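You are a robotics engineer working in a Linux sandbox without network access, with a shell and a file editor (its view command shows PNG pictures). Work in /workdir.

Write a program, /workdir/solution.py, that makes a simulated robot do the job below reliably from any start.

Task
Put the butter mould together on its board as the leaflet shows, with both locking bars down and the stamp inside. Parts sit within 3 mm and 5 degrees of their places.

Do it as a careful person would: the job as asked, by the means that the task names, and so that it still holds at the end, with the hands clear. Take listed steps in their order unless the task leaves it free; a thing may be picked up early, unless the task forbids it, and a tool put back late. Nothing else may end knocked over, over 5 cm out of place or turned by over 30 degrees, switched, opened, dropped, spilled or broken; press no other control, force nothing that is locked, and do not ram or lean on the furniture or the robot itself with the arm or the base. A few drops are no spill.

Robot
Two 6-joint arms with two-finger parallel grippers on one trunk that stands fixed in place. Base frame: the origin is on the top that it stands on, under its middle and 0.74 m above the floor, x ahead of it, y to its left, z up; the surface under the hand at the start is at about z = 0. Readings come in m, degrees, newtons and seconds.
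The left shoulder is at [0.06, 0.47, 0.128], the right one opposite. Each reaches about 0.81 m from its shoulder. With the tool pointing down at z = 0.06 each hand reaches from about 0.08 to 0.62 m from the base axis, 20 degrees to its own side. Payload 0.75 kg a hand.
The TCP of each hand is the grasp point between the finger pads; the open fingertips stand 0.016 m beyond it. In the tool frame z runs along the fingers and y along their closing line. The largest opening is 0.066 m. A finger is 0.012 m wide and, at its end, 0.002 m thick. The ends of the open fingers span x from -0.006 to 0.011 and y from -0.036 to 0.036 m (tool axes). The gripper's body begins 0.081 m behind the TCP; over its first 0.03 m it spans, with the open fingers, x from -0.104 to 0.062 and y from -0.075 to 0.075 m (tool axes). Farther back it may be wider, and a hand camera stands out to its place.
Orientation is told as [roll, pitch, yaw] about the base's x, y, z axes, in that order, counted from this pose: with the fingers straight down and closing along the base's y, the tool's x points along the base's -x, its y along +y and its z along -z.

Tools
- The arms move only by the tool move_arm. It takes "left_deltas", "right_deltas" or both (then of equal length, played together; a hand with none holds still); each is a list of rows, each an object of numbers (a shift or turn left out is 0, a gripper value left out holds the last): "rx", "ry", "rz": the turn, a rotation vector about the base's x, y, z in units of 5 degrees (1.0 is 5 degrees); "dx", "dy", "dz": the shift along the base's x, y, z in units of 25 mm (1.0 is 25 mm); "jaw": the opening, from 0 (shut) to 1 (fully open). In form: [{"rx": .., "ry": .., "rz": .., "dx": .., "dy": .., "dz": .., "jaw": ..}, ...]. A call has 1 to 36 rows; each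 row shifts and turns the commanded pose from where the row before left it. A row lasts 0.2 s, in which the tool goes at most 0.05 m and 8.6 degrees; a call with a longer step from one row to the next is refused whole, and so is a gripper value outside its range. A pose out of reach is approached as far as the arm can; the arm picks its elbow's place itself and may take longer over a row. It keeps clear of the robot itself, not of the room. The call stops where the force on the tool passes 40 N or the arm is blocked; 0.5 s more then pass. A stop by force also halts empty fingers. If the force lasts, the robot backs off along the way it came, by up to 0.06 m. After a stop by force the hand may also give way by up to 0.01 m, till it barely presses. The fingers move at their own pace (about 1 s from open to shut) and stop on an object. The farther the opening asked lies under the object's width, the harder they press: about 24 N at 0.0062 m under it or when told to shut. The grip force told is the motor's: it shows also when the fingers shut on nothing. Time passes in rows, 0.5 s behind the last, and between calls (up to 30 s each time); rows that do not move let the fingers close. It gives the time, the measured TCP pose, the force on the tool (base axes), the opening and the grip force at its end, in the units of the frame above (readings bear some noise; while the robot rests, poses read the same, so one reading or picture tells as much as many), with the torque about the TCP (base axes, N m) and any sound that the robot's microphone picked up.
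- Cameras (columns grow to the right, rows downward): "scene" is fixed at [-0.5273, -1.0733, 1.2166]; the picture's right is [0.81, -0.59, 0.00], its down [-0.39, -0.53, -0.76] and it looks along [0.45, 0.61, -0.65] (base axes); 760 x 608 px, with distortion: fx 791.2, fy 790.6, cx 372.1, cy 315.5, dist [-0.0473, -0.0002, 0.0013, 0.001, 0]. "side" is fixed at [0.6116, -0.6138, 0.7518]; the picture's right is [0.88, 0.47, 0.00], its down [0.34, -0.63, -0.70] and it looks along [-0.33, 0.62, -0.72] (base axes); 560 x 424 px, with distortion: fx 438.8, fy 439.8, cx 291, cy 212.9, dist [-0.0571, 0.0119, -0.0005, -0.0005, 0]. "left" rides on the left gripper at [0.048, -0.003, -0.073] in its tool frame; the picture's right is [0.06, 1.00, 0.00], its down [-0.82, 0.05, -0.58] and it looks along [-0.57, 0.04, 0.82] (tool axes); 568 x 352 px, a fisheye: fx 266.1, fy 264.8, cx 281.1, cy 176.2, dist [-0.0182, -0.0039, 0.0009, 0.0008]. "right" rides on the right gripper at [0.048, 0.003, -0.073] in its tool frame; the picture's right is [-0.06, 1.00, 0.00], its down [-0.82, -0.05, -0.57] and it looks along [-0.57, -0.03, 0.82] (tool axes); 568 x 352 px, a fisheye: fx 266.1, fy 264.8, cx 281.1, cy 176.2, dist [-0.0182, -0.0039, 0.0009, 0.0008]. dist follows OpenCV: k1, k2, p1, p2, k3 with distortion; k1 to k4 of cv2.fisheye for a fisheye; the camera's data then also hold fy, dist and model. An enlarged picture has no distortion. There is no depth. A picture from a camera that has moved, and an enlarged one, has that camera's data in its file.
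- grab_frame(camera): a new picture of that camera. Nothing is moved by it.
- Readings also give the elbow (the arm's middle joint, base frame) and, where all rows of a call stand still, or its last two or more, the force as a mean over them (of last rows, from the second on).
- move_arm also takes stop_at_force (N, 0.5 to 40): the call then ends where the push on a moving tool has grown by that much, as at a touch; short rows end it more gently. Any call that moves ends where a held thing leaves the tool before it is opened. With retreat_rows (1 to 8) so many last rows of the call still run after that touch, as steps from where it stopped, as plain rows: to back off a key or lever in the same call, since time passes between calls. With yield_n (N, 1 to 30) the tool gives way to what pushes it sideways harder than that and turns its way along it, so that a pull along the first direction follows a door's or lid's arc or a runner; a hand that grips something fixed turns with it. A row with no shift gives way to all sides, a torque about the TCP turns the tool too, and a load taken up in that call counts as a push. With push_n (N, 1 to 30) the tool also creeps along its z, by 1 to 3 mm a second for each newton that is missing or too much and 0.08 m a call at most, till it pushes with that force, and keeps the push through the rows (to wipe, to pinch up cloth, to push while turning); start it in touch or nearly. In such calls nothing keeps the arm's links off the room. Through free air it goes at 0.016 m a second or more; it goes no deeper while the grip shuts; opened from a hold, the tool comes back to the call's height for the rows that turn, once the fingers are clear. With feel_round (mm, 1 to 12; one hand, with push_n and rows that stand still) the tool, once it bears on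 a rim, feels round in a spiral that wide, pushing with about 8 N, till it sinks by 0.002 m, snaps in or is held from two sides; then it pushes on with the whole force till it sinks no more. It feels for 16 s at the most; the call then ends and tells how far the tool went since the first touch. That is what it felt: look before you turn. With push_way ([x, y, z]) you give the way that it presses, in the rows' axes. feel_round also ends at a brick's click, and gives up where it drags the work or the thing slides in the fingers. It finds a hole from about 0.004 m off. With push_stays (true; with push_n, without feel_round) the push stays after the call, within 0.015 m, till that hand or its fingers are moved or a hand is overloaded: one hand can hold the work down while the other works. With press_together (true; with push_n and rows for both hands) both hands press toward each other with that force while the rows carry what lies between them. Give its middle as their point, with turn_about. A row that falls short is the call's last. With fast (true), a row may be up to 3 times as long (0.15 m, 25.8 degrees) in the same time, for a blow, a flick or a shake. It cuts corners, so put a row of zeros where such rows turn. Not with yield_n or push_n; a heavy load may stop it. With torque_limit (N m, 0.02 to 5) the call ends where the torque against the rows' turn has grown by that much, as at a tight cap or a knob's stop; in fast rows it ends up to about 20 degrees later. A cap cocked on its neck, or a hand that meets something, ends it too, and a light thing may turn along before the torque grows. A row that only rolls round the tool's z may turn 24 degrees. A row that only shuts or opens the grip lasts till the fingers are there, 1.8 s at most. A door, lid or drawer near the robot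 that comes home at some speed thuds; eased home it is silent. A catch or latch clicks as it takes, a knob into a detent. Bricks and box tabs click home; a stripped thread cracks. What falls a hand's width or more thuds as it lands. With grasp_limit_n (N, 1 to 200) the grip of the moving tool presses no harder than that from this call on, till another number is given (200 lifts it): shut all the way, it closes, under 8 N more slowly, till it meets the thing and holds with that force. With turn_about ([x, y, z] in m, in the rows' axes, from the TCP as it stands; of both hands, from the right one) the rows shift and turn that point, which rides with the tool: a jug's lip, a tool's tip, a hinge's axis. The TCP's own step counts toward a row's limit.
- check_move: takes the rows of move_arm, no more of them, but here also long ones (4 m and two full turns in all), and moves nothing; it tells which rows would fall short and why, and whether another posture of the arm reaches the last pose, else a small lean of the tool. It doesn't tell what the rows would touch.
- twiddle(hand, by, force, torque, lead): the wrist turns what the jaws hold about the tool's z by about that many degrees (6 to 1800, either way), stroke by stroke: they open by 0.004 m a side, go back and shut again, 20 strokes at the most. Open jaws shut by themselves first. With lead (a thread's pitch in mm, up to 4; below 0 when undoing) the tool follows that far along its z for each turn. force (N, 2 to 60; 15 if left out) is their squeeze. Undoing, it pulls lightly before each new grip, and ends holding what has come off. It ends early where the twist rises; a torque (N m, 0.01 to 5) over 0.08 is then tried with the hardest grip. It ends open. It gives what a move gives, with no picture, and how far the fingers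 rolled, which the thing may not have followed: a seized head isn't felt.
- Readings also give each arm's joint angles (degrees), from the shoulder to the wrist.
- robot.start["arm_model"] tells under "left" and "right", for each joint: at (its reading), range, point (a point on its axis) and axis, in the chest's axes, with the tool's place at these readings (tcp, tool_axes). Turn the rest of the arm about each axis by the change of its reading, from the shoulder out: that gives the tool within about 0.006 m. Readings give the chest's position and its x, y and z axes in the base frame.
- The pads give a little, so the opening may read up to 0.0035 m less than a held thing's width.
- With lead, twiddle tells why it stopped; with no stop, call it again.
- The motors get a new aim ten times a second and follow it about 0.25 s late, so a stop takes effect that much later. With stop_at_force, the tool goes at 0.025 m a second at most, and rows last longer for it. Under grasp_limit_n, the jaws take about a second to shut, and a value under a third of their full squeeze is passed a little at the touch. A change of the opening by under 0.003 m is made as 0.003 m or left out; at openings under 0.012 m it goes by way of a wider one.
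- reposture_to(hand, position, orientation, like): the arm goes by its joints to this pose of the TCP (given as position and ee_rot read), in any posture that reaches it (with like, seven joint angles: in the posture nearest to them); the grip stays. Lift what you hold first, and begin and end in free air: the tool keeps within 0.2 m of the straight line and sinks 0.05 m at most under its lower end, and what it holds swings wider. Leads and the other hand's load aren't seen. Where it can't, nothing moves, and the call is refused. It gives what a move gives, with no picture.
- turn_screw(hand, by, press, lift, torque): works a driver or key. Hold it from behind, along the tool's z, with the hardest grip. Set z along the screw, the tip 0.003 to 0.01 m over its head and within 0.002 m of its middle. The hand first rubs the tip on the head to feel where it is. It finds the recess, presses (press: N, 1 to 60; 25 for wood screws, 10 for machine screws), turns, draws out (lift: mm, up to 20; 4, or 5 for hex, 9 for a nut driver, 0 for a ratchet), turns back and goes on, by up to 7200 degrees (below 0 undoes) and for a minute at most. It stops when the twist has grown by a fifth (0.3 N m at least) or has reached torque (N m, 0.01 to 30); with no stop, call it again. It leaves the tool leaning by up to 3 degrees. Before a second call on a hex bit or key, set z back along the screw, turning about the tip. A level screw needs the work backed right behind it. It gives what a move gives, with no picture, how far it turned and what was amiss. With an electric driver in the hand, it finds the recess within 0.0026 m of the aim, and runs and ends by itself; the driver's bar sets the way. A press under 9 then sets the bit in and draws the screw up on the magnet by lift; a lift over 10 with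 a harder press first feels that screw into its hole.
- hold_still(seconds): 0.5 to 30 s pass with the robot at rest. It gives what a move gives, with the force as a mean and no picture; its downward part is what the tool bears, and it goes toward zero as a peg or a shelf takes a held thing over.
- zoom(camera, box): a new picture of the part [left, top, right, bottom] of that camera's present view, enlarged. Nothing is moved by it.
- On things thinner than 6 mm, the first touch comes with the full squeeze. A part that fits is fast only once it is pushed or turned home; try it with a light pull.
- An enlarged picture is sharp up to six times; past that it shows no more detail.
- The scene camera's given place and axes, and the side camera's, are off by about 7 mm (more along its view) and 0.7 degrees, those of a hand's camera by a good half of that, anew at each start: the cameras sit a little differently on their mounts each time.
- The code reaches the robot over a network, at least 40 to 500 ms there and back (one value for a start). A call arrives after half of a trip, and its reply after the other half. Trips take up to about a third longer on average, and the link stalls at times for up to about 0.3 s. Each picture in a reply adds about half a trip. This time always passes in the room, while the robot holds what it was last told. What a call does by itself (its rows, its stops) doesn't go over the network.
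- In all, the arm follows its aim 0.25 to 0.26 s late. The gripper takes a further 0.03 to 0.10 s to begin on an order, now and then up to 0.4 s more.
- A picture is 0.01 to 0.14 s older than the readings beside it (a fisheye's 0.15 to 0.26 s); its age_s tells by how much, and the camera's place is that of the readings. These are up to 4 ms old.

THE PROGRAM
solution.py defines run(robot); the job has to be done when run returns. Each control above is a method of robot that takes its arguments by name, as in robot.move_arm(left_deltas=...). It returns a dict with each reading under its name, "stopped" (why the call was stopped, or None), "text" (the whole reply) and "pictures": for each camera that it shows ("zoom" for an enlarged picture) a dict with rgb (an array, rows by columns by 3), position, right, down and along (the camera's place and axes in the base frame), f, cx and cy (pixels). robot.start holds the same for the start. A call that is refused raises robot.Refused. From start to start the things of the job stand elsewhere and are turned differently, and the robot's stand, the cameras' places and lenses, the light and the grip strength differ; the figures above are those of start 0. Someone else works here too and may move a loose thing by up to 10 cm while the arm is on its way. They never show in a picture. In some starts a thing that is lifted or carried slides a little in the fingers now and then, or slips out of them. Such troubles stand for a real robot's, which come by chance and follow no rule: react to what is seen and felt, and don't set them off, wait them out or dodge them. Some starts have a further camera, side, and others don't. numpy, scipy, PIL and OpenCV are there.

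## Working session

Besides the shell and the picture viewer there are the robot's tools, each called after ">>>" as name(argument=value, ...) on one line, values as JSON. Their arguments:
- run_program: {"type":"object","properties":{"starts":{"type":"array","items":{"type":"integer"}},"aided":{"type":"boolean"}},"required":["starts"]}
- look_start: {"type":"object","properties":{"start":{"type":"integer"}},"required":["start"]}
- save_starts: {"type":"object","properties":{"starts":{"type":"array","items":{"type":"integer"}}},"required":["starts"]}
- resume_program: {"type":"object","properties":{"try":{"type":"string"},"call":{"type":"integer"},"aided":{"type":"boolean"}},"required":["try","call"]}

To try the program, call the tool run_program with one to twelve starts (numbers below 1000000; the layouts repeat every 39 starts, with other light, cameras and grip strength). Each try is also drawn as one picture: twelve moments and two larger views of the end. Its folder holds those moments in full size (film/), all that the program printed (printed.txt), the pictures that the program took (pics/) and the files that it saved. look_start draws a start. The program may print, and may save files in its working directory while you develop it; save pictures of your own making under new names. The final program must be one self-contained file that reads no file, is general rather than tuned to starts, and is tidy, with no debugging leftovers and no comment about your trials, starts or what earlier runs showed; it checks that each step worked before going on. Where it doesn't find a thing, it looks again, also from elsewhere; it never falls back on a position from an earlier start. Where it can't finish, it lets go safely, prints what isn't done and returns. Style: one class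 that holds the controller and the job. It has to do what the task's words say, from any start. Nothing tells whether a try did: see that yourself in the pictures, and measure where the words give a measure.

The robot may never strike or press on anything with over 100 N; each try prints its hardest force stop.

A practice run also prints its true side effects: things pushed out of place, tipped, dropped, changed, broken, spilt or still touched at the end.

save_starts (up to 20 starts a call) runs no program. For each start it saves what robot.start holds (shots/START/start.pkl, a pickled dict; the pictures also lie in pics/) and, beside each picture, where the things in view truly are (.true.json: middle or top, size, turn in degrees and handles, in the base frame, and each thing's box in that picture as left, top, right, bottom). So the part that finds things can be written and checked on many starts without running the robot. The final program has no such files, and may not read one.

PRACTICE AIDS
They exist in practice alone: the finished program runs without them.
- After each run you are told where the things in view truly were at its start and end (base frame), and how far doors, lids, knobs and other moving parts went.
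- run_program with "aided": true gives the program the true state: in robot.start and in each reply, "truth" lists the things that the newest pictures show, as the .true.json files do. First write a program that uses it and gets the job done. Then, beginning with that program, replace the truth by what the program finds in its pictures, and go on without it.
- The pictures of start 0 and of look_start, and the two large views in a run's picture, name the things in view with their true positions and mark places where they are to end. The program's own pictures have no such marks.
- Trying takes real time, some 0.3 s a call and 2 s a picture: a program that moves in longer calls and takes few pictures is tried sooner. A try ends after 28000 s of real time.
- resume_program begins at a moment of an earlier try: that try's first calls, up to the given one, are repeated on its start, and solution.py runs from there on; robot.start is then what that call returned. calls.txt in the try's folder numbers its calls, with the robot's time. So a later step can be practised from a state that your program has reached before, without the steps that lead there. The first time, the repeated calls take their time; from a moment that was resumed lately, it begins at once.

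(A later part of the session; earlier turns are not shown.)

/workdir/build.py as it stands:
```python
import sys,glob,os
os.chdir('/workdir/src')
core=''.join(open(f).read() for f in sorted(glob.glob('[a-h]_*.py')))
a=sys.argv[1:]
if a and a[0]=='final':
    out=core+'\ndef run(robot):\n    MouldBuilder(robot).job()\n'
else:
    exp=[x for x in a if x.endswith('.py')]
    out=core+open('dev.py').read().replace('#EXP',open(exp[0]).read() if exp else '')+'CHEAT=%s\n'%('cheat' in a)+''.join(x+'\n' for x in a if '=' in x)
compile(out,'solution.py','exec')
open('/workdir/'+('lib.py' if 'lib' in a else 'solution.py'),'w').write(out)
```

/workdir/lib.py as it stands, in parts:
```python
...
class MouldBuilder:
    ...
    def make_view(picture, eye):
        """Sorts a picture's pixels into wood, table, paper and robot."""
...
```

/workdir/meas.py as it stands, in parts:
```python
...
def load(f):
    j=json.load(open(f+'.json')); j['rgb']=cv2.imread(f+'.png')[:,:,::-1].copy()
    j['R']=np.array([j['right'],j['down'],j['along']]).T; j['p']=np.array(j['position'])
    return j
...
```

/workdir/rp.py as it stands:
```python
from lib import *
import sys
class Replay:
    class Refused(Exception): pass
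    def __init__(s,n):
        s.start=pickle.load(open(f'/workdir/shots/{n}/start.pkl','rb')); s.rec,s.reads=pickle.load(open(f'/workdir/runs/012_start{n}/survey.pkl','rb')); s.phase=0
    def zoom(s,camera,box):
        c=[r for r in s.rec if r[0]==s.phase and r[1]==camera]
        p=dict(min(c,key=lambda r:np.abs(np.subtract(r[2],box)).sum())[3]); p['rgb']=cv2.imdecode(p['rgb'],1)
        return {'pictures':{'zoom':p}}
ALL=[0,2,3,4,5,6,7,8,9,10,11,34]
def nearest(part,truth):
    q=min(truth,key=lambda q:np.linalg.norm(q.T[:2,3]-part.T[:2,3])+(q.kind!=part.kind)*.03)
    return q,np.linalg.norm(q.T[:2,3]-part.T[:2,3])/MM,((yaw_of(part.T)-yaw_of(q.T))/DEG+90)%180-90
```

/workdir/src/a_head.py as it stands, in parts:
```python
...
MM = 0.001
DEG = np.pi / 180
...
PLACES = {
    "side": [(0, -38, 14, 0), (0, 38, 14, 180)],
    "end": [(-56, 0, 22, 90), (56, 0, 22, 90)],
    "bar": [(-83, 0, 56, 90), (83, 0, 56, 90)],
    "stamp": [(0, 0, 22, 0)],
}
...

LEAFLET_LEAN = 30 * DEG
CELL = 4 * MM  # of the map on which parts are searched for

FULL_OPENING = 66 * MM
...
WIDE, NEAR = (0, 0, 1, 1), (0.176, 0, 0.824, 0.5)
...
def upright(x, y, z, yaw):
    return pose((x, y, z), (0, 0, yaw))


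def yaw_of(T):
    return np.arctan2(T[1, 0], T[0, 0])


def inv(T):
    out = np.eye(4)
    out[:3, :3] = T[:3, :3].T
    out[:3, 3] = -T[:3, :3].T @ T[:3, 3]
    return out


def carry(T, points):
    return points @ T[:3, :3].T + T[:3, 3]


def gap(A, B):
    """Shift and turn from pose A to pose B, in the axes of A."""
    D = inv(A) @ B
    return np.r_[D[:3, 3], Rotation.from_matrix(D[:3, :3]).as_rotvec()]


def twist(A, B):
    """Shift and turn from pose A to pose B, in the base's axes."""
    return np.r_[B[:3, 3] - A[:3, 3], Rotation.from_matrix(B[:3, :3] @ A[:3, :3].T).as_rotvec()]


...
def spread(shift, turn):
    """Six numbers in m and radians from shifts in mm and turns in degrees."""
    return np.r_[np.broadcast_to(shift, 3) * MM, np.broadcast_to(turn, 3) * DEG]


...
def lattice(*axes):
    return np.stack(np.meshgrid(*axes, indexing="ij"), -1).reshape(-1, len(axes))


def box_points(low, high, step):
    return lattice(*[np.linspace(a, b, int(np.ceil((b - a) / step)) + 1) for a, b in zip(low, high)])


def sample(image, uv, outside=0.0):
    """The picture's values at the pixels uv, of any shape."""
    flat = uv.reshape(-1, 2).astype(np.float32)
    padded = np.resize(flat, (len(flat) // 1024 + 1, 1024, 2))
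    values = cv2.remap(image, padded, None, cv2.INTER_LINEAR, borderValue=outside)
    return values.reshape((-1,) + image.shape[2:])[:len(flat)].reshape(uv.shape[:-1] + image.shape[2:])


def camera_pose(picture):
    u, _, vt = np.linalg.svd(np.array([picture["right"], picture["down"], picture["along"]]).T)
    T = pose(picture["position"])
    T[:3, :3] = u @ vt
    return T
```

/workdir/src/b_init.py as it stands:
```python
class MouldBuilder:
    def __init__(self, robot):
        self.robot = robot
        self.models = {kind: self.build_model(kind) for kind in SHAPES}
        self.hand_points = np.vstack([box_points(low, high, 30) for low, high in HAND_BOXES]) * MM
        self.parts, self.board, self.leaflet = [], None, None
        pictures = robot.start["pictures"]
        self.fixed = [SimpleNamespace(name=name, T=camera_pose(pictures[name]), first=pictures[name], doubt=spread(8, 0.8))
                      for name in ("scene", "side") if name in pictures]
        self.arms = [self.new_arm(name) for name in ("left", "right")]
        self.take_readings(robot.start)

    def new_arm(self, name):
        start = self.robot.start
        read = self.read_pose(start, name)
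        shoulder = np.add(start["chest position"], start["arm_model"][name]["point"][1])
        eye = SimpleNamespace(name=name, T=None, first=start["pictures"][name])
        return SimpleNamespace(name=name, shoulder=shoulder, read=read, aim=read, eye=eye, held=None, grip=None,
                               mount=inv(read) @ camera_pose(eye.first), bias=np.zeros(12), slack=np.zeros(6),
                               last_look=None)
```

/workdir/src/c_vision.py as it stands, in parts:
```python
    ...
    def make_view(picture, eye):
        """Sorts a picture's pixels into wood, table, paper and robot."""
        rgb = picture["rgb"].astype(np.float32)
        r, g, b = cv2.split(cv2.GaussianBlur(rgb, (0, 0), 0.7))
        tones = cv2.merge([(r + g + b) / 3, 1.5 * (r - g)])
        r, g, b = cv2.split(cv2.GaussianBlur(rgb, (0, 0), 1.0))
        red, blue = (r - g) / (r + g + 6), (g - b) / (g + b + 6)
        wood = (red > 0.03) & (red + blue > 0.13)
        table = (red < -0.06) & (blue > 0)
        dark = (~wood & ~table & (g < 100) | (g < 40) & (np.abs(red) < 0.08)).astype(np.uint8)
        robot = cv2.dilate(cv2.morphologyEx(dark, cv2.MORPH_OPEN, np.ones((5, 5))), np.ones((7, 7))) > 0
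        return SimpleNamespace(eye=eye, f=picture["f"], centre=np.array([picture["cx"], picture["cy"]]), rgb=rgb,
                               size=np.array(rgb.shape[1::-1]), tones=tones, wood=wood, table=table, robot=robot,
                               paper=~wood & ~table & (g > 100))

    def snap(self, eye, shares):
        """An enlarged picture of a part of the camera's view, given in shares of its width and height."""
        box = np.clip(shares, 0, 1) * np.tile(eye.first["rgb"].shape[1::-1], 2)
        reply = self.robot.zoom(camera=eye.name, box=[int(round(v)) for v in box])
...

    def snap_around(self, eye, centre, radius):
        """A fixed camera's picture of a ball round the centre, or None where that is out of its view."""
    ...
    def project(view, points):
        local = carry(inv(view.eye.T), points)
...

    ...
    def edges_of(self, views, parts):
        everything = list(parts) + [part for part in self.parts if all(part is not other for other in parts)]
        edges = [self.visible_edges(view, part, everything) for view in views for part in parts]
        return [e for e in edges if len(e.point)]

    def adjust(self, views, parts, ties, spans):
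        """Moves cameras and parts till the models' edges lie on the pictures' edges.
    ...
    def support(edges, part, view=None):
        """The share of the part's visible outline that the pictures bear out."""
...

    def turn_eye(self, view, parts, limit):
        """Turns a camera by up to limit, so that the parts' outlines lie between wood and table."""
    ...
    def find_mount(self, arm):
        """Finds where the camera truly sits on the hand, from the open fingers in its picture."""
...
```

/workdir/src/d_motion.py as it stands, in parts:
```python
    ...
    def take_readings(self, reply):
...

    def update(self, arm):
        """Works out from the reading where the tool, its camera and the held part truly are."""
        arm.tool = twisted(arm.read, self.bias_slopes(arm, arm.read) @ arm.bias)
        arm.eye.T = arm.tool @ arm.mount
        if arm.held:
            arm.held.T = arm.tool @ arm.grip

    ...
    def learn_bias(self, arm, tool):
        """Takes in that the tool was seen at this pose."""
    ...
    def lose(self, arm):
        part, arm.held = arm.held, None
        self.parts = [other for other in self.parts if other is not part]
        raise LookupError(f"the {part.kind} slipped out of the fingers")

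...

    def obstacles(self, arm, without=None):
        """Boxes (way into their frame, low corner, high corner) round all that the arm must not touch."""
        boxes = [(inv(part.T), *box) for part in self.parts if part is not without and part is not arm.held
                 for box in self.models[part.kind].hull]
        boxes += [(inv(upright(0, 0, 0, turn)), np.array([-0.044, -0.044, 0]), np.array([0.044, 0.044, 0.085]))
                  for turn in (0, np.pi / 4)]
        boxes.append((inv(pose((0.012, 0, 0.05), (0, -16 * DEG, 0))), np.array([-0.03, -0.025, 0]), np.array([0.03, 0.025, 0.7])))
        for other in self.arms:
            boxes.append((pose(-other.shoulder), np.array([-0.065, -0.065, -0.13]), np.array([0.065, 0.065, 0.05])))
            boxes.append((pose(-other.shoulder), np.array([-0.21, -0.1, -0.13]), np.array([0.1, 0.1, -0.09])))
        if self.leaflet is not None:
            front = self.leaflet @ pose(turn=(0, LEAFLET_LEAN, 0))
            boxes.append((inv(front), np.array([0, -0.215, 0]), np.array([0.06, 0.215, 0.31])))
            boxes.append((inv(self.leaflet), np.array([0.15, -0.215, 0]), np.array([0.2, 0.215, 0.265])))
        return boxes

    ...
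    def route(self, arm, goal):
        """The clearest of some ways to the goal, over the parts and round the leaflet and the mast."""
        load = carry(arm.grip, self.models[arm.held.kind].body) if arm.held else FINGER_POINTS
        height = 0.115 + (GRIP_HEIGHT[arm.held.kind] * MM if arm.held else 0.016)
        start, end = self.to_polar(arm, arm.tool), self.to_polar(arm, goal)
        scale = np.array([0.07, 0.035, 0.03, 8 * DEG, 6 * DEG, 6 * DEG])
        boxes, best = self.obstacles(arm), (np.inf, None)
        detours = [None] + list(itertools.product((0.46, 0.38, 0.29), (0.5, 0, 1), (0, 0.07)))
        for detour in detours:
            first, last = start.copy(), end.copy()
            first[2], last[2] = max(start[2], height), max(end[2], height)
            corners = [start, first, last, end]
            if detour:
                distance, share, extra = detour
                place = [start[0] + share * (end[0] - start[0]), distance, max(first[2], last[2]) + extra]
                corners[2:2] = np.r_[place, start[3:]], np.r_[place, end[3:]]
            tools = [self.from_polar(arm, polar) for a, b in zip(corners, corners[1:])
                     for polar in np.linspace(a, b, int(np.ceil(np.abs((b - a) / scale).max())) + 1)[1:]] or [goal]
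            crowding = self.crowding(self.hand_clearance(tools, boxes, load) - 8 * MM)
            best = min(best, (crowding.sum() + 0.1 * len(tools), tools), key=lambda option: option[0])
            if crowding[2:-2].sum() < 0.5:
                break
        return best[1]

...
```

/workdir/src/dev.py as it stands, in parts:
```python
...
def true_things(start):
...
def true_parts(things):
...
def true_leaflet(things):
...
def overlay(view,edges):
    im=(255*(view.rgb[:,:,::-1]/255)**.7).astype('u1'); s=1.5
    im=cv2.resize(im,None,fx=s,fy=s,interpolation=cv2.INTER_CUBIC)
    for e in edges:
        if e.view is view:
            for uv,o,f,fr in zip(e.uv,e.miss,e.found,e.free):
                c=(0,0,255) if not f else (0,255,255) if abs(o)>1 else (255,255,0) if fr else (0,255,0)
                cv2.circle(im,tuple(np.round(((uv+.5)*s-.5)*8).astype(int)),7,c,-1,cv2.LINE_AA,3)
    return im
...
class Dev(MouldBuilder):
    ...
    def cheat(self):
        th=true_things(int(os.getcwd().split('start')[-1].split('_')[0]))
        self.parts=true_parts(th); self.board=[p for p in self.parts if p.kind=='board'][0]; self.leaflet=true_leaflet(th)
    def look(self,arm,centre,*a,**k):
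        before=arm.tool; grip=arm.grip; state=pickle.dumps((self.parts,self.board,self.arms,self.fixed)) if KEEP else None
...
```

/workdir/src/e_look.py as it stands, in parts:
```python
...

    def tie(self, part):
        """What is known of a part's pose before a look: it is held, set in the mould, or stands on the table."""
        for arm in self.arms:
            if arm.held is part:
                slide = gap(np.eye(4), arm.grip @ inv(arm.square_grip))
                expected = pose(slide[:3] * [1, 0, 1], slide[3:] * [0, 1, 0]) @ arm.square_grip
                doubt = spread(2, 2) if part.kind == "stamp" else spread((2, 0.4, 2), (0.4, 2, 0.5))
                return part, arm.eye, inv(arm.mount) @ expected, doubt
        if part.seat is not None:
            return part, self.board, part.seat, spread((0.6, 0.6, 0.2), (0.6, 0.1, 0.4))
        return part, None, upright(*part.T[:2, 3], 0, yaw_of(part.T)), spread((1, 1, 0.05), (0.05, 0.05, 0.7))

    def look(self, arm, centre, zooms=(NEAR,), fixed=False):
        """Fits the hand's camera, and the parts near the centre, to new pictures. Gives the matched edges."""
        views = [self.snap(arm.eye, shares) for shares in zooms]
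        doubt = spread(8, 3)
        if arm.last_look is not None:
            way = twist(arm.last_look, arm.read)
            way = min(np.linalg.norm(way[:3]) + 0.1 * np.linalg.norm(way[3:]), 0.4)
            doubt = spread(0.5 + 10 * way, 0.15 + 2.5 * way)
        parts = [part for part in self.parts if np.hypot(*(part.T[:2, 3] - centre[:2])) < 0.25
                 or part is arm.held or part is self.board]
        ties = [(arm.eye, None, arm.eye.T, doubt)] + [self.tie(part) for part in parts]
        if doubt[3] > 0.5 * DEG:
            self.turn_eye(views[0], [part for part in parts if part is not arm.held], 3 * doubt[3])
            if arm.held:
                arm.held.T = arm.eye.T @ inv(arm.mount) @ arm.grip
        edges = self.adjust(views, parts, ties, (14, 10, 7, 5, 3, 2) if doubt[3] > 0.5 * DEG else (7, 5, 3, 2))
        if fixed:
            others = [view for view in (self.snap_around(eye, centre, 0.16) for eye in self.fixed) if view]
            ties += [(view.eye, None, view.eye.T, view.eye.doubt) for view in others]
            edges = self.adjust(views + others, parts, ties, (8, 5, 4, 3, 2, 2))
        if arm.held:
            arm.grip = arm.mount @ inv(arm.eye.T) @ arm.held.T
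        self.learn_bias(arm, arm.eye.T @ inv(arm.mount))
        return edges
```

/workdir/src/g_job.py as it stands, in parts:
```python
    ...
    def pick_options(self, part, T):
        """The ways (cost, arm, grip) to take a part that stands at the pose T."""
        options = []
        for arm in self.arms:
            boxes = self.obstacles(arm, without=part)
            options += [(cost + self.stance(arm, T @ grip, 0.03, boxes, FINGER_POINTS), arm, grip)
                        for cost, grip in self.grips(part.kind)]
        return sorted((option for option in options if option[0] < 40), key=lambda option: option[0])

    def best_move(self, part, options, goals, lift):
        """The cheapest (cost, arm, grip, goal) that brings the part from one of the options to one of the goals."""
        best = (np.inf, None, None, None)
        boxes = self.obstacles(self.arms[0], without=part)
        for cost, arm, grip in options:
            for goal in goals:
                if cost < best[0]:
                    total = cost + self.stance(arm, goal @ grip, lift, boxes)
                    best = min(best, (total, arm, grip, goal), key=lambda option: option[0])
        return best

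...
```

```bash
cd /workdir; cat > src/f_survey.py <<'EOF'
    # ---- Finding the parts ----

    def cover(self, view, parts, margin=0):
        """The pixels that the parts take up, grown or shrunk by a margin in pixels."""
        mask = np.zeros(view.wood.shape, np.uint8)
        for part in parts:
            for low, high in self.models[part.kind].hull:
                uv, local = self.project(view, carry(part.T, box_points(low, high, 30 * MM)))
                if (local[:, 2] > 0.02).any():
                    cv2.fillConvexPoly(mask, cv2.convexHull(np.round(uv[local[:, 2] > 0.02]).astype(np.int32)), 1)
        return (cv2.dilate if margin > 0 else cv2.erode)(mask, np.ones((2 * abs(margin) + 1,) * 2)) > 0

    def from_above(self, view, image, height):
        """A picture's values at the cells of the map, at a height over the table."""
        uv, local = self.project(view, lattice(MAP_X, MAP_Y, [height]))
        return (sample(image.astype(np.float32), uv) * (local[:, 2] > 0.02)).reshape(len(MAP_X), -1).astype(np.float32)

    @staticmethod
    def rectangles(evidence, length, width):
        """The poses, the best first, at which a rectangle of the map is filled and its surroundings are not."""
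        half = int(np.hypot(length, width) / 2 / CELL) + 4
        offsets = lattice(*[np.arange(-half, half + 1) * CELL] * 2, [0])
        yaws = np.linspace(0, np.pi, int(length / CELL), endpoint=False)
        scores = []
        for yaw in yaws:
            beyond = (np.abs(carry(upright(0, 0, 0, -yaw), offsets)[:, :2]) - [length / 2, width / 2]).max(1) / CELL
            inside, ring = np.clip(-beyond, 0, 1), np.clip(1.5 - np.abs(beyond - 2), 0, 1)
            scores.append(cv2.filter2D(evidence, -1, (inside / inside.sum() - ring / ring.sum()).reshape(2 * half + 1, -1)))
        score, turn = np.max(scores, axis=0), np.argmax(scores, axis=0)
        peaks = np.argwhere((score > 0.9) & (score == cv2.dilate(score, np.ones((9, 9)))))
        peaks = sorted(map(tuple, peaks), key=lambda peak: -score[peak])
        return [upright(MAP_X[i], MAP_Y[j], 0, yaws[turn[i, j]]) for i, j in peaks[:4]]

    def guesses(self, view, part):
        """Poses on the table at which the part would fill a patch of wood that nothing known explains."""
        length, width, height = self.models[part.kind].size
        image = 1.0 * (view.wood & ~self.cover(view, self.parts)) - view.table
        evidence = np.min([self.from_above(view, image, share * height) for share in (0.1, 0.35, 0.65, 0.9)], axis=0)
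        poses = self.rectangles(evidence, length, width)
        turned = [T @ upright(0, 0, 0, np.pi) for T in poses]
        if part is self.board:
            return [max(pair, key=lambda T: T[:3, 0] @ part.T[:3, 0]) for pair in zip(poses, turned)]
        return poses + turned if part.kind == "side" else poses

    def assess(self, view, group, T):
        """Fits a part, with those that it carries, to the picture from a guess. Gives (quality, pose)."""
        for part in group:
            part.T = T if part.seat is None else T @ part.seat
        ties = [(group[0], None, T, spread((10, 10, 3), (0.1, 0.1, 8)))] + [self.tie(part) for part in group[1:]]
        edges = self.adjust([view], group, ties, (7, 5, 4, 3, 2, 2))
        unknown = ~self.cover(view, self.parts, 1)
        inner, around = self.cover(view, group, -2), self.cover(view, group, 4) & ~self.cover(view, group, 2)
        uv, local = self.project(view, carry(group[0].T, self.models[group[0].kind].body))
        shown = ((uv > 0) & (uv < view.size) & (local[:, 2:] > 0.02)).all(1).mean() * share_of(unknown & ~view.robot, inner)
        flaws = share_of(~view.wood, inner & unknown & ~view.robot) + share_of(view.wood & unknown, around)
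        self.dbg = (self.support(edges, group[0]), shown, share_of(~view.wood, inner & unknown & ~view.robot), share_of(view.wood & unknown, around), share_of(view.table, around))
        return self.support(edges, group[0]) - 0.8 * flaws - max(0.75 - shown, 0) / 2 - (share_of(view.table, around) < 0.3), group[0].T

    def discover(self, view):
        """Takes in the lost parts that the picture shows, the surest first."""
        while True:
            groups = [[part] + [other for other in self.lost if part is self.board and other.seat is not None]
                      for part in self.lost if part.seat is None]
            options = [(*self.assess(view, group, T), group) for group in {group[0].kind: group for group in groups}.values()
                       for T in self.guesses(view, group[0])]
            quality, T, group = max(options, key=lambda option: option[0], default=(0, None, None))
            if quality < 0.84:
                return
            self.assess(view, group, T)
            self.parts, self.lost = self.parts + group, without(self.lost, group)

    def forget(self, part):
        """Counts a part as lost, and with the board all that it carries."""
        part.seat = None
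        gone = [other for other in self.parts if other is part or part is self.board and other.seat is not None]
        self.parts, self.lost = without(self.parts, gone), self.lost + gone

    def align(self, view, doubt):
        """Fits a camera to the parts that are known. Gives whether it shows enough of them."""
        eye, start, parts = view.eye, view.eye.T, without(self.parts, [arm.held for arm in self.arms])
        self.turn_eye(view, parts, 3 * np.hypot(doubt[3], doubt[0] / start[2, 3]))
        edges = self.adjust([view], parts, [(eye, None, start, doubt)], (14, 10, 7, 5, 3, 2))
        aligned = sum(e.outline.sum() * (self.support(edges, e.part) > 0.6) for e in edges) > 50
        if not aligned:
            eye.T = start
        return aligned

    def scan(self):
        """Takes a round of pictures with all cameras and searches them. Gives the views that could be placed."""
        eyes, known, views = self.fixed[:1] + [arm.eye for arm in self.arms] + self.fixed[1:], list(self.parts), []
        priors = [(eye, None, eye.T, eye.doubt) for eye in eyes]
        for eye in eyes:
            if any(eye is other for other in self.fixed):
                pictures = [self.snap_around(eye, (0.22, y, 0), 0.4) for y in (0, -0.3, 0.3)]
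            else:
                pictures = [self.snap(eye, shares) for shares in (WIDE, NEAR)]
            for view in filter(None, pictures):
                placed = any(other.eye is eye for other in views)
                if placed or self.align(view, eye.doubt + spread(0 if known else 15, 0)) or eye is eyes[0]:
                    views.append(view)
                    self.discover(view)
                    ties = [self.tie(part, 1 if any(part is other for other in known) else 100) for part in self.parts]
                    self.adjust(views, self.parts, priors + ties, (5, 3, 2, 2))
        for eye in self.fixed:
            if len(self.parts) > 3 and any(view.eye is eye for view in views):
                eye.doubt = spread(1, 0.05)
        for arm in self.arms:
            if any(view.eye is arm.eye for view in views):
                self.learn_bias(arm, arm.eye.T @ inv(arm.mount))
        return views

    def find_leaflet(self, views):
        """The leaflet stands where the cameras see paper and none of them sees the table."""
        table = np.max([self.from_above(view, view.table, 0) for view in views], axis=0)
        paper = np.max([self.from_above(view, view.paper | view.wood, 0) for view in views], axis=0)
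        self.dbg_map = np.where(table > 0.5, -1, paper)
        for T in self.rectangles(np.where(table > 0.5, -1, paper), *LEAFLET_FOOT)[:1]:
            back = np.sign(T[:2, 1] @ (T[:2, 3] - self.board.T[:2, 3]))
            self.leaflet = T @ upright(0, -back * LEAFLET_FOOT[1] / 2, 0, back * np.pi / 2)

EOF
python3 - <<'EOF'
import re
def sub(f,a,b):
    s=open('/workdir/src/'+f).read(); assert a in s,(f,a); open('/workdir/src/'+f,'w').write(s.replace(a,b))
sub('a_head.py','CELL = 4 * MM  # of the map on which parts are searched for\n','''LEAFLET_FOOT = (420 * MM, 193 * MM)
# The map of the table on which things are searched for.
CELL = 4 * MM
MAP_X, MAP_Y = np.arange(-0.5, 0.85, CELL), np.arange(-0.7, 0.7, CELL)
''')
sub('a_head.py','def sample(','''def without(things, others):
    return [thing for thing in things if all(thing is not other for other in others)]


def share_of(mask, region):
    return (mask & region).sum() / max(region.sum(), 1)


def sample(''')
sub('b_init.py','        self.parts, self.board, self.leaflet = [], None, None\n','''        self.board = SimpleNamespace(kind="board", T=np.eye(4), seat=None)
        self.lost = [self.board] + [SimpleNamespace(kind=kind, T=None, seat=None) for kind in PLACES for _ in PLACES[kind]]
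        self.parts, self.leaflet = [], None
''')
sub('d_motion.py','''        arm.eye.T = arm.tool @ arm.mount
''','''        arm.eye.T, arm.eye.doubt = arm.tool @ arm.mount, spread(8, 3)
        if arm.last_look is not None:
            way = twist(arm.last_look, arm.read)
            way = min(np.linalg.norm(way[:3]) + 0.1 * np.linalg.norm(way[3:]), 0.4)
            arm.eye.doubt = spread(0.5 + 10 * way, 0.15 + 2.5 * way)
''')
sub('e_look.py','''        doubt = spread(8, 3)
        if arm.last_look is not None:
            way = twist(arm.last_look, arm.read)
            way = min(np.linalg.norm(way[:3]) + 0.1 * np.linalg.norm(way[3:]), 0.4)
            doubt = spread(0.5 + 10 * way, 0.15 + 2.5 * way)
''','''        doubt = arm.eye.doubt
''')
sub('e_look.py','def tie(self, part):','def tie(self, part, leeway=1):')
sub('e_look.py','spread((1, 1, 0.05), (0.05, 0.05, 0.7))','spread((leeway, leeway, 0.05), (0.05, 0.05, 0.7 * leeway))')
sub('d_motion.py','''        self.parts = [other for other in self.parts if other is not part]
''','''        self.forget(part)
''')
sub('d_motion.py','def obstacles(self, arm, without=None):','def obstacles(self, *except_for):')
sub('d_motion.py','for part in self.parts if part is not without and part is not arm.held\n                 for box','for part in without(self.parts, except_for) for box')
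sub('d_motion.py','self.obstacles(arm), (np.inf','self.obstacles(arm.held), (np.inf')
sub('g_job.py','self.obstacles(arm, without=part)','self.obstacles(part)')
sub('g_job.py','self.obstacles(self.arms[0], without=part)','self.obstacles(part)')
sub('c_vision.py','[part for part in self.parts if all(part is not other for other in parts)]','without(self.parts, parts)')
sub('dev.py',"self.leaflet=true_leaflet(th)\n","self.leaflet=true_leaflet(th); self.lost=[]\n")
EOF
python3 build.py lib
cat > t11.py <<'EOF'
from rp import *
maps=[]
for n in map(int,sys.argv[1:]) if sys.argv[1:] else ALL:
    r=Replay(n); m=MouldBuilder(r); th=true_things(n); truth=true_parts(th); t=time.time()
    for a in m.arms: m.find_mount(a)
    views=m.scan(); m.find_leaflet(views); maps.append(cv2.resize(((m.dbg_map[::-1,::-1]+1)*127).astype('u1'),None,fx=1,fy=1))
    def rep():
        o=[]
        for p in m.parts:
            q,d,a=nearest(p,truth); flip=p.kind=='side' and abs(((yaw_of(p.T)-yaw_of(q.T))/DEG+180)%360-180)>90
            o.append('%s%s:%.0f/%.1f%s'%(p.kind[:2],'' if q.kind==p.kind else '!!'+q.kind,d,a,'F' if flip else ''))
        return ' '.join(o)
    L=true_leaflet(th)
    print(n,''.join(v.eye.name[0] if v.eye.name!='side' else 'x' for v in views),rep(),'lost',[p.kind for p in m.lost],'leaf',None if m.leaflet is None else np.round(gap(L,m.leaflet)[[0,1,5]]/[MM,MM,DEG]) if L is not None else np.round(m.leaflet[:2,3],2),'%.1fs'%(time.time()-t))
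    if m.lost:
        r.phase=1; m.take_readings(r.reads[1]); views=m.scan(); print('   2nd',''.join(v.eye.name[0] if v.eye.name!='side' else 'x' for v in views),rep(),'lost',[p.kind for p in m.lost])
while len(maps)%4: maps.append(maps[0]*0)
cv2.imwrite('m.png',np.vstack([np.hstack(maps[k:k+4]) for k in range(0,len(maps),4)]))
EOF
python3 t11.py
```

```text
0 sssllrrxxx bo:5/-0.4 en:5/-0.5 si:4/-0.1 si:5/0.1 ba:5/0.3 st:4/0.4 en:4/0.2 ba:4/0.1 lost [] leaf [-60. 571.  90.] 15.4s
2 sssllrrxxx bo:7/-0.9 en:4/-0.6 en:5/-0.6 ba:6/-0.9 si:10/-0.4 si:8/-0.4 st:9/-0.7 ba:4/-0.4 lost [] leaf [  7. -29.   0.] 15.3s
3 sssllrrxxx bo:3/0.5 en:4/0.5 en:3/-0.1 ba:3/-0.1 st:3/0.4 si:3/0.1 ba:4/0.0 si:3/0.0 lost [] leaf [ 4. -1.  1.] 14.6s
4 sssllrrxxx bo:1/0.6 en:3/-0.1 en:3/0.7 si:1/0.7 ba:3/0.4 ba:2/0.1 si:2/-0.1 st:0/0.4 lost [] leaf [ 2.  1. -0.] 14.1s
5 sssllrrxxx en:5/-0.1 en:5/-0.2 si:5/0.2 ba:6/0.0 ba:5/0.2 si:5/0.0 bo:5/0.0 st:6/0.3 lost [] leaf [1. 3. 1.] 17.1s
6 sssllrrxxx bo:4/0.1 en:4/0.2 en:5/-0.5 ba:4/0.5 st:5/0.5 ba:5/-0.0 si:4/0.0 si:5/-0.5 lost [] leaf [ 7.  2. -0.] 13.7s
7 sssllrrxxx bo:0/0.2 ba:1/-0.1 si:1/-0.2 ba:1/-0.2 en:1/0.5 si:0/0.4 st:1/-0.5 en:1/0.2 lost [] leaf [ 1.  2. -0.] 13.9s
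8 sssllrrxxx bo:2/-0.0 en:2/0.2 en:1/0.4 ba:1/0.2 st:1/-0.1 ba:1/0.1 si:2/0.0 si:2/0.5 lost [] leaf [-222. -574.  -93.] 14.1s
9 sssllrrxxx bo:4/0.1 en:4/-0.6 en:4/0.4 ba:4/-0.6 ba:5/0.2 si:4/-0.4 st:5/-0.4 si:5/0.4 lost [] leaf [1. 3. 1.] 14.9s
10 sssllrrxxx bo:2/-0.5 en:1/0.2 en:1/0.2 si:1/0.0 ba:2/-0.3 ba:1/-0.3 si:2/-0.1 st:3/-0.2 lost [] leaf [ 4. -3. -0.] 13.8s
11 sssllrrxxx ba:5/0.5 en:6/0.3 ba:6/0.1 si:5/0.3 bo:5/-0.1 en:5/-0.0 si:4/0.0 lost ['stamp'] leaf [ 2.  1. -0.] 17.9s
   2nd sssllrrxxx ba:5/0.5 en:5/0.6 ba:5/0.1 si:5/0.3 bo:5/-0.1 en:5/0.1 si:4/-0.0 lost ['stamp']
34 sssllrrxxx bo:4/0.6 en:4/-0.3 en:4/-0.0 si:4/0.5 si:4/0.4 st:4/0.1 ba:5/0.5 ba:4/0.7 lost [] leaf [-0.06  0.05] 13.2s
```

View /workdir/m.png

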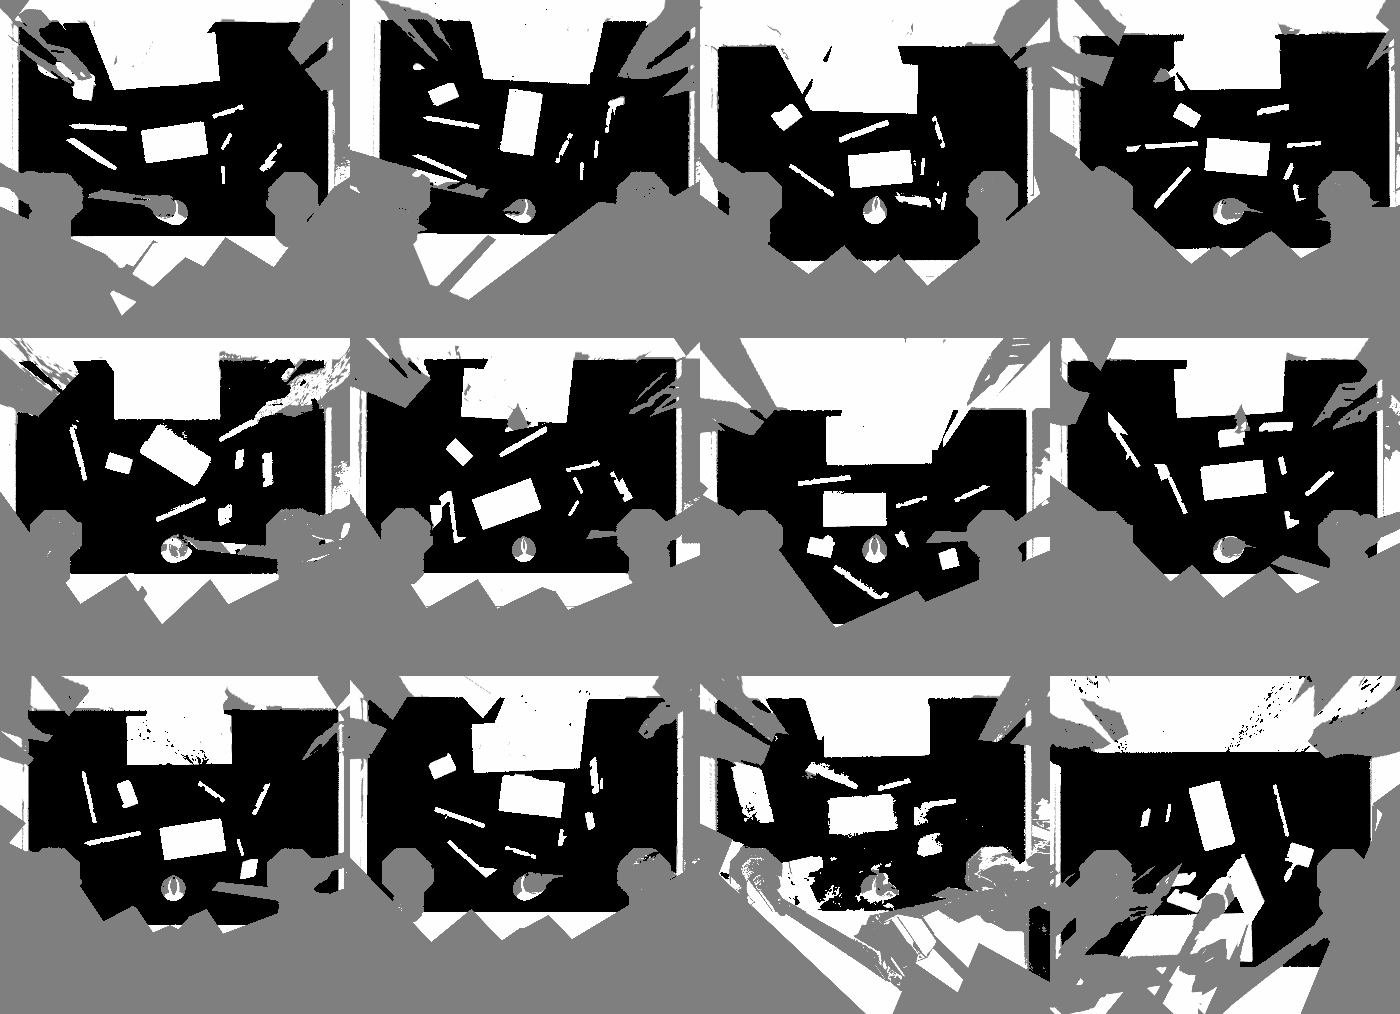

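```bash
cd /workdir; cat > t12.py <<'EOF'
from rp import *
rows=[]
for n,name,k in [(11,'scene',0),(11,'scene',2),(5,'left',1),(5,'right',1),(9,'right',1),(34,'left',1)]:
    r=Replay(n); p=dict([x for x in r.rec if x[1]==name][k][3]); p['rgb']=cv2.imdecode(p['rgb'],1)
    v=MouldBuilder.make_view(p,None)
    c=np.zeros(v.rgb.shape,'u1'); c[v.table]=(0,160,0); c[v.wood]=(0,140,255); c[v.paper]=(255,255,255); c[v.robot]=c[v.robot]//2+np.array([100,0,60],'u1')
    rows.append(np.vstack([cv2.resize(p['rgb'][:,:,::-1],(350,300)),cv2.resize(c,(350,300))]))
cv2.imwrite('m.png',np.hstack(rows))
# table / robot / wood colour statistics over all start pictures
import collections
for cam in ('scene','side','left','right'):
    o=[]
    for n in range(39):
        st=pickle.load(open(f'shots/{n}/start.pkl','rb'))
        if cam not in st['pictures']: continue
        rgb=cv2.GaussianBlur(st['pictures'][cam]['rgb'].astype('f4'),(0,0),1.5); r,g,b=cv2.split(rgb)
        red=(r-g)/(r+g+6); blue=(g-b)/(g+b+6)
        t=(red<-0.03)&(blue>0.01)&(g>50)
        d=(g<60)&(g>20)&~t&(red<.08)
        o.append([np.median(red[t]),np.median(blue[t]),np.median(g[t]),np.median(red[d]),np.median(blue[d])])
    o=np.array(o); print(cam,len(o),'\n',np.round(o.min(0),3),'\n',np.round(np.median(o,0),3),'\n',np.round(o.max(0),3), np.corrcoef(o[:,0],o[:,3])[0,1].round(2))
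EOF
python3 t12.py
```

```text
scene 39 
 [-1.3700e-01  8.0000e-02  8.8031e+01 -2.2000e-02 -8.0000e-03] 
 [-1.09000e-01  1.13000e-01  1.00409e+02  9.00000e-03  2.00000e-02] 
 [-6.50000e-02  1.46000e-01  1.29534e+02  4.50000e-02  7.40000e-02] 0.96
side 39 
 [-1.4700e-01  6.8000e-02  8.1652e+01 -3.2000e-02 -1.5000e-02] 
 [-1.0900e-01  1.0600e-01  9.8621e+01  6.0000e-03  2.9000e-02] 
 [-6.40000e-02  1.52000e-01  1.18116e+02  4.60000e-02  8.00000e-02] 0.88
left 39 
 [-1.3700e-01  6.4000e-02  8.5782e+01 -3.2000e-02 -2.0000e-03] 
 [-1.07000e-01  1.13000e-01  1.10132e+02  2.00000e-03  3.50000e-02] 
 [-8.20000e-02  1.48000e-01  1.67645e+02  3.70000e-02  7.50000e-02] 0.97
right 39 
 [-1.4000e-01  7.6000e-02  8.6203e+01 -3.9000e-02  8.0000e-03] 
 [-1.03000e-01  1.14000e-01  1.16069e+02  1.00000e-02  3.80000e-02] 
 [-4.90000e-02  1.49000e-01  1.64793e+02  7.00000e-02  8.20000e-02] 0.98
```

View /workdir/m.png

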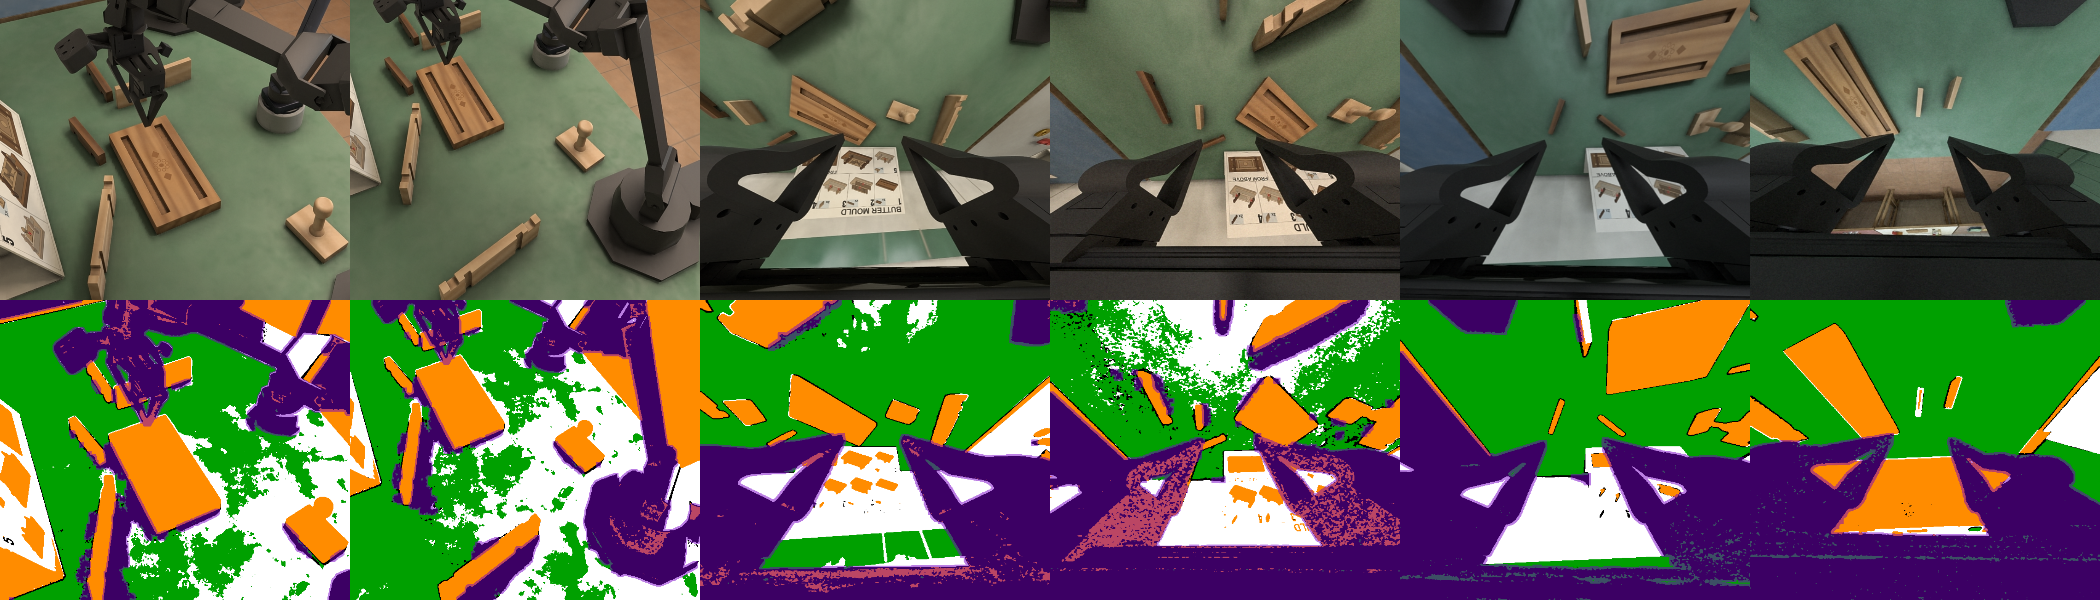

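```bash
cd /workdir; cat > ed.py <<'EOF'
def sub(f,a,b):
    s=open('/workdir/src/'+f).read(); assert a in s,(f,a); open('/workdir/src/'+f,'w').write(s.replace(a,b))
def cut(f,start,end,new):
    s=open('/workdir/src/'+f).read(); i=s.index(start); j=len(s) if end is None else s.index(end,i); open('/workdir/src/'+f,'w').write(s[:i]+new+s[j:])
EOF
python3 - <<'EOF'
from ed import *
sub('a_head.py','LEAFLET_LEAN = 30','TABLE_COLOUR = (0.8, 1.0, 0.795)  # red, green and blue under white light\nLEAFLET_LEAN = 30')
sub('b_init.py','''        self.fixed = [SimpleNamespace(name=name, T=camera_pose(pictures[name]), first=pictures[name], doubt=spread(8, 0.8))
                      for name in ("scene", "side") if name in pictures]
''','''        self.fixed = [self.new_eye(name) for name in ("scene", "side") if name in robot.start["pictures"]]
''')
sub('b_init.py','        pictures = robot.start["pictures"]\n','')
sub('b_init.py','''    def new_arm(self, name):''','''    def new_eye(self, name):
        """A camera, with the gains that take out its colour cast."""
        first = self.robot.start["pictures"][name]
        rgb = cv2.GaussianBlur(first["rgb"].astype(np.float32), (0, 0), 1.5)
        r, g, b = cv2.split(rgb)
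        table = (g > 50) & (g > 1.03 * r) & (2 * g > 1.15 * (r + b))
        gains = TABLE_COLOUR / np.median(rgb[table] / g[table, None], axis=0) if table.sum() > 500 else np.ones(3)
        return SimpleNamespace(name=name, T=camera_pose(first), first=first, gains=gains, doubt=spread(8, 0.8))

    def new_arm(self, name):''')
sub('b_init.py','SimpleNamespace(name=name, T=None, first=start["pictures"][name])','self.new_eye(name)')
sub('b_init.py','inv(read) @ camera_pose(eye.first)','inv(read) @ eye.T')
sub('c_vision.py','rgb = picture["rgb"].astype(np.float32)','rgb = (picture["rgb"] * eye.gains).astype(np.float32)')
sub('c_vision.py','table = (red < -0.06) & (blue > 0)','table = (red < -0.05) & (blue > 0.02)')
sub('c_vision.py','wood = (red > 0.03) & (red + blue > 0.13)','wood = (red > 0.025) & (red + blue > 0.12)')
sub('dev.py',"(255*(view.rgb[:,:,::-1]/255)**.7)","(255*np.clip(view.rgb[:,:,::-1]/255,0,1)**.7)")
EOF
python3 build.py lib
cat > t12.py <<'EOF'
from rp import *
rows=[]
for n,name,k in [(11,'scene',0),(11,'scene',2),(5,'left',1),(5,'right',1),(9,'right',1),(34,'left',1),(34,'scene',0),(0,'scene',0),(8,'scene',0),(6,'right',0),(2,'side',0),(10,'left',0)]:
    r=Replay(n); m=MouldBuilder(r); p=dict([x for x in r.rec if x[1]==name][k][3]); p['rgb']=cv2.imdecode(p['rgb'],1)
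    eye=m.new_eye(name); v=MouldBuilder.make_view(p,eye)
    c=np.zeros(v.rgb.shape,'u1'); c[v.table]=(0,160,0); c[v.wood]=(0,140,255); c[v.paper]=(255,255,255); c[v.robot]=c[v.robot]//2+np.array([100,0,60],'u1')
    rows.append(np.vstack([cv2.resize(np.clip(v.rgb,0,255).astype('u1')[:,:,::-1],(330,280)),cv2.resize(c,(330,280))]))
cv2.imwrite('m.png',np.vstack([np.hstack(rows[:6]),np.hstack(rows[6:])]))
EOF
python3 t12.py
```

```text
(no output)
```

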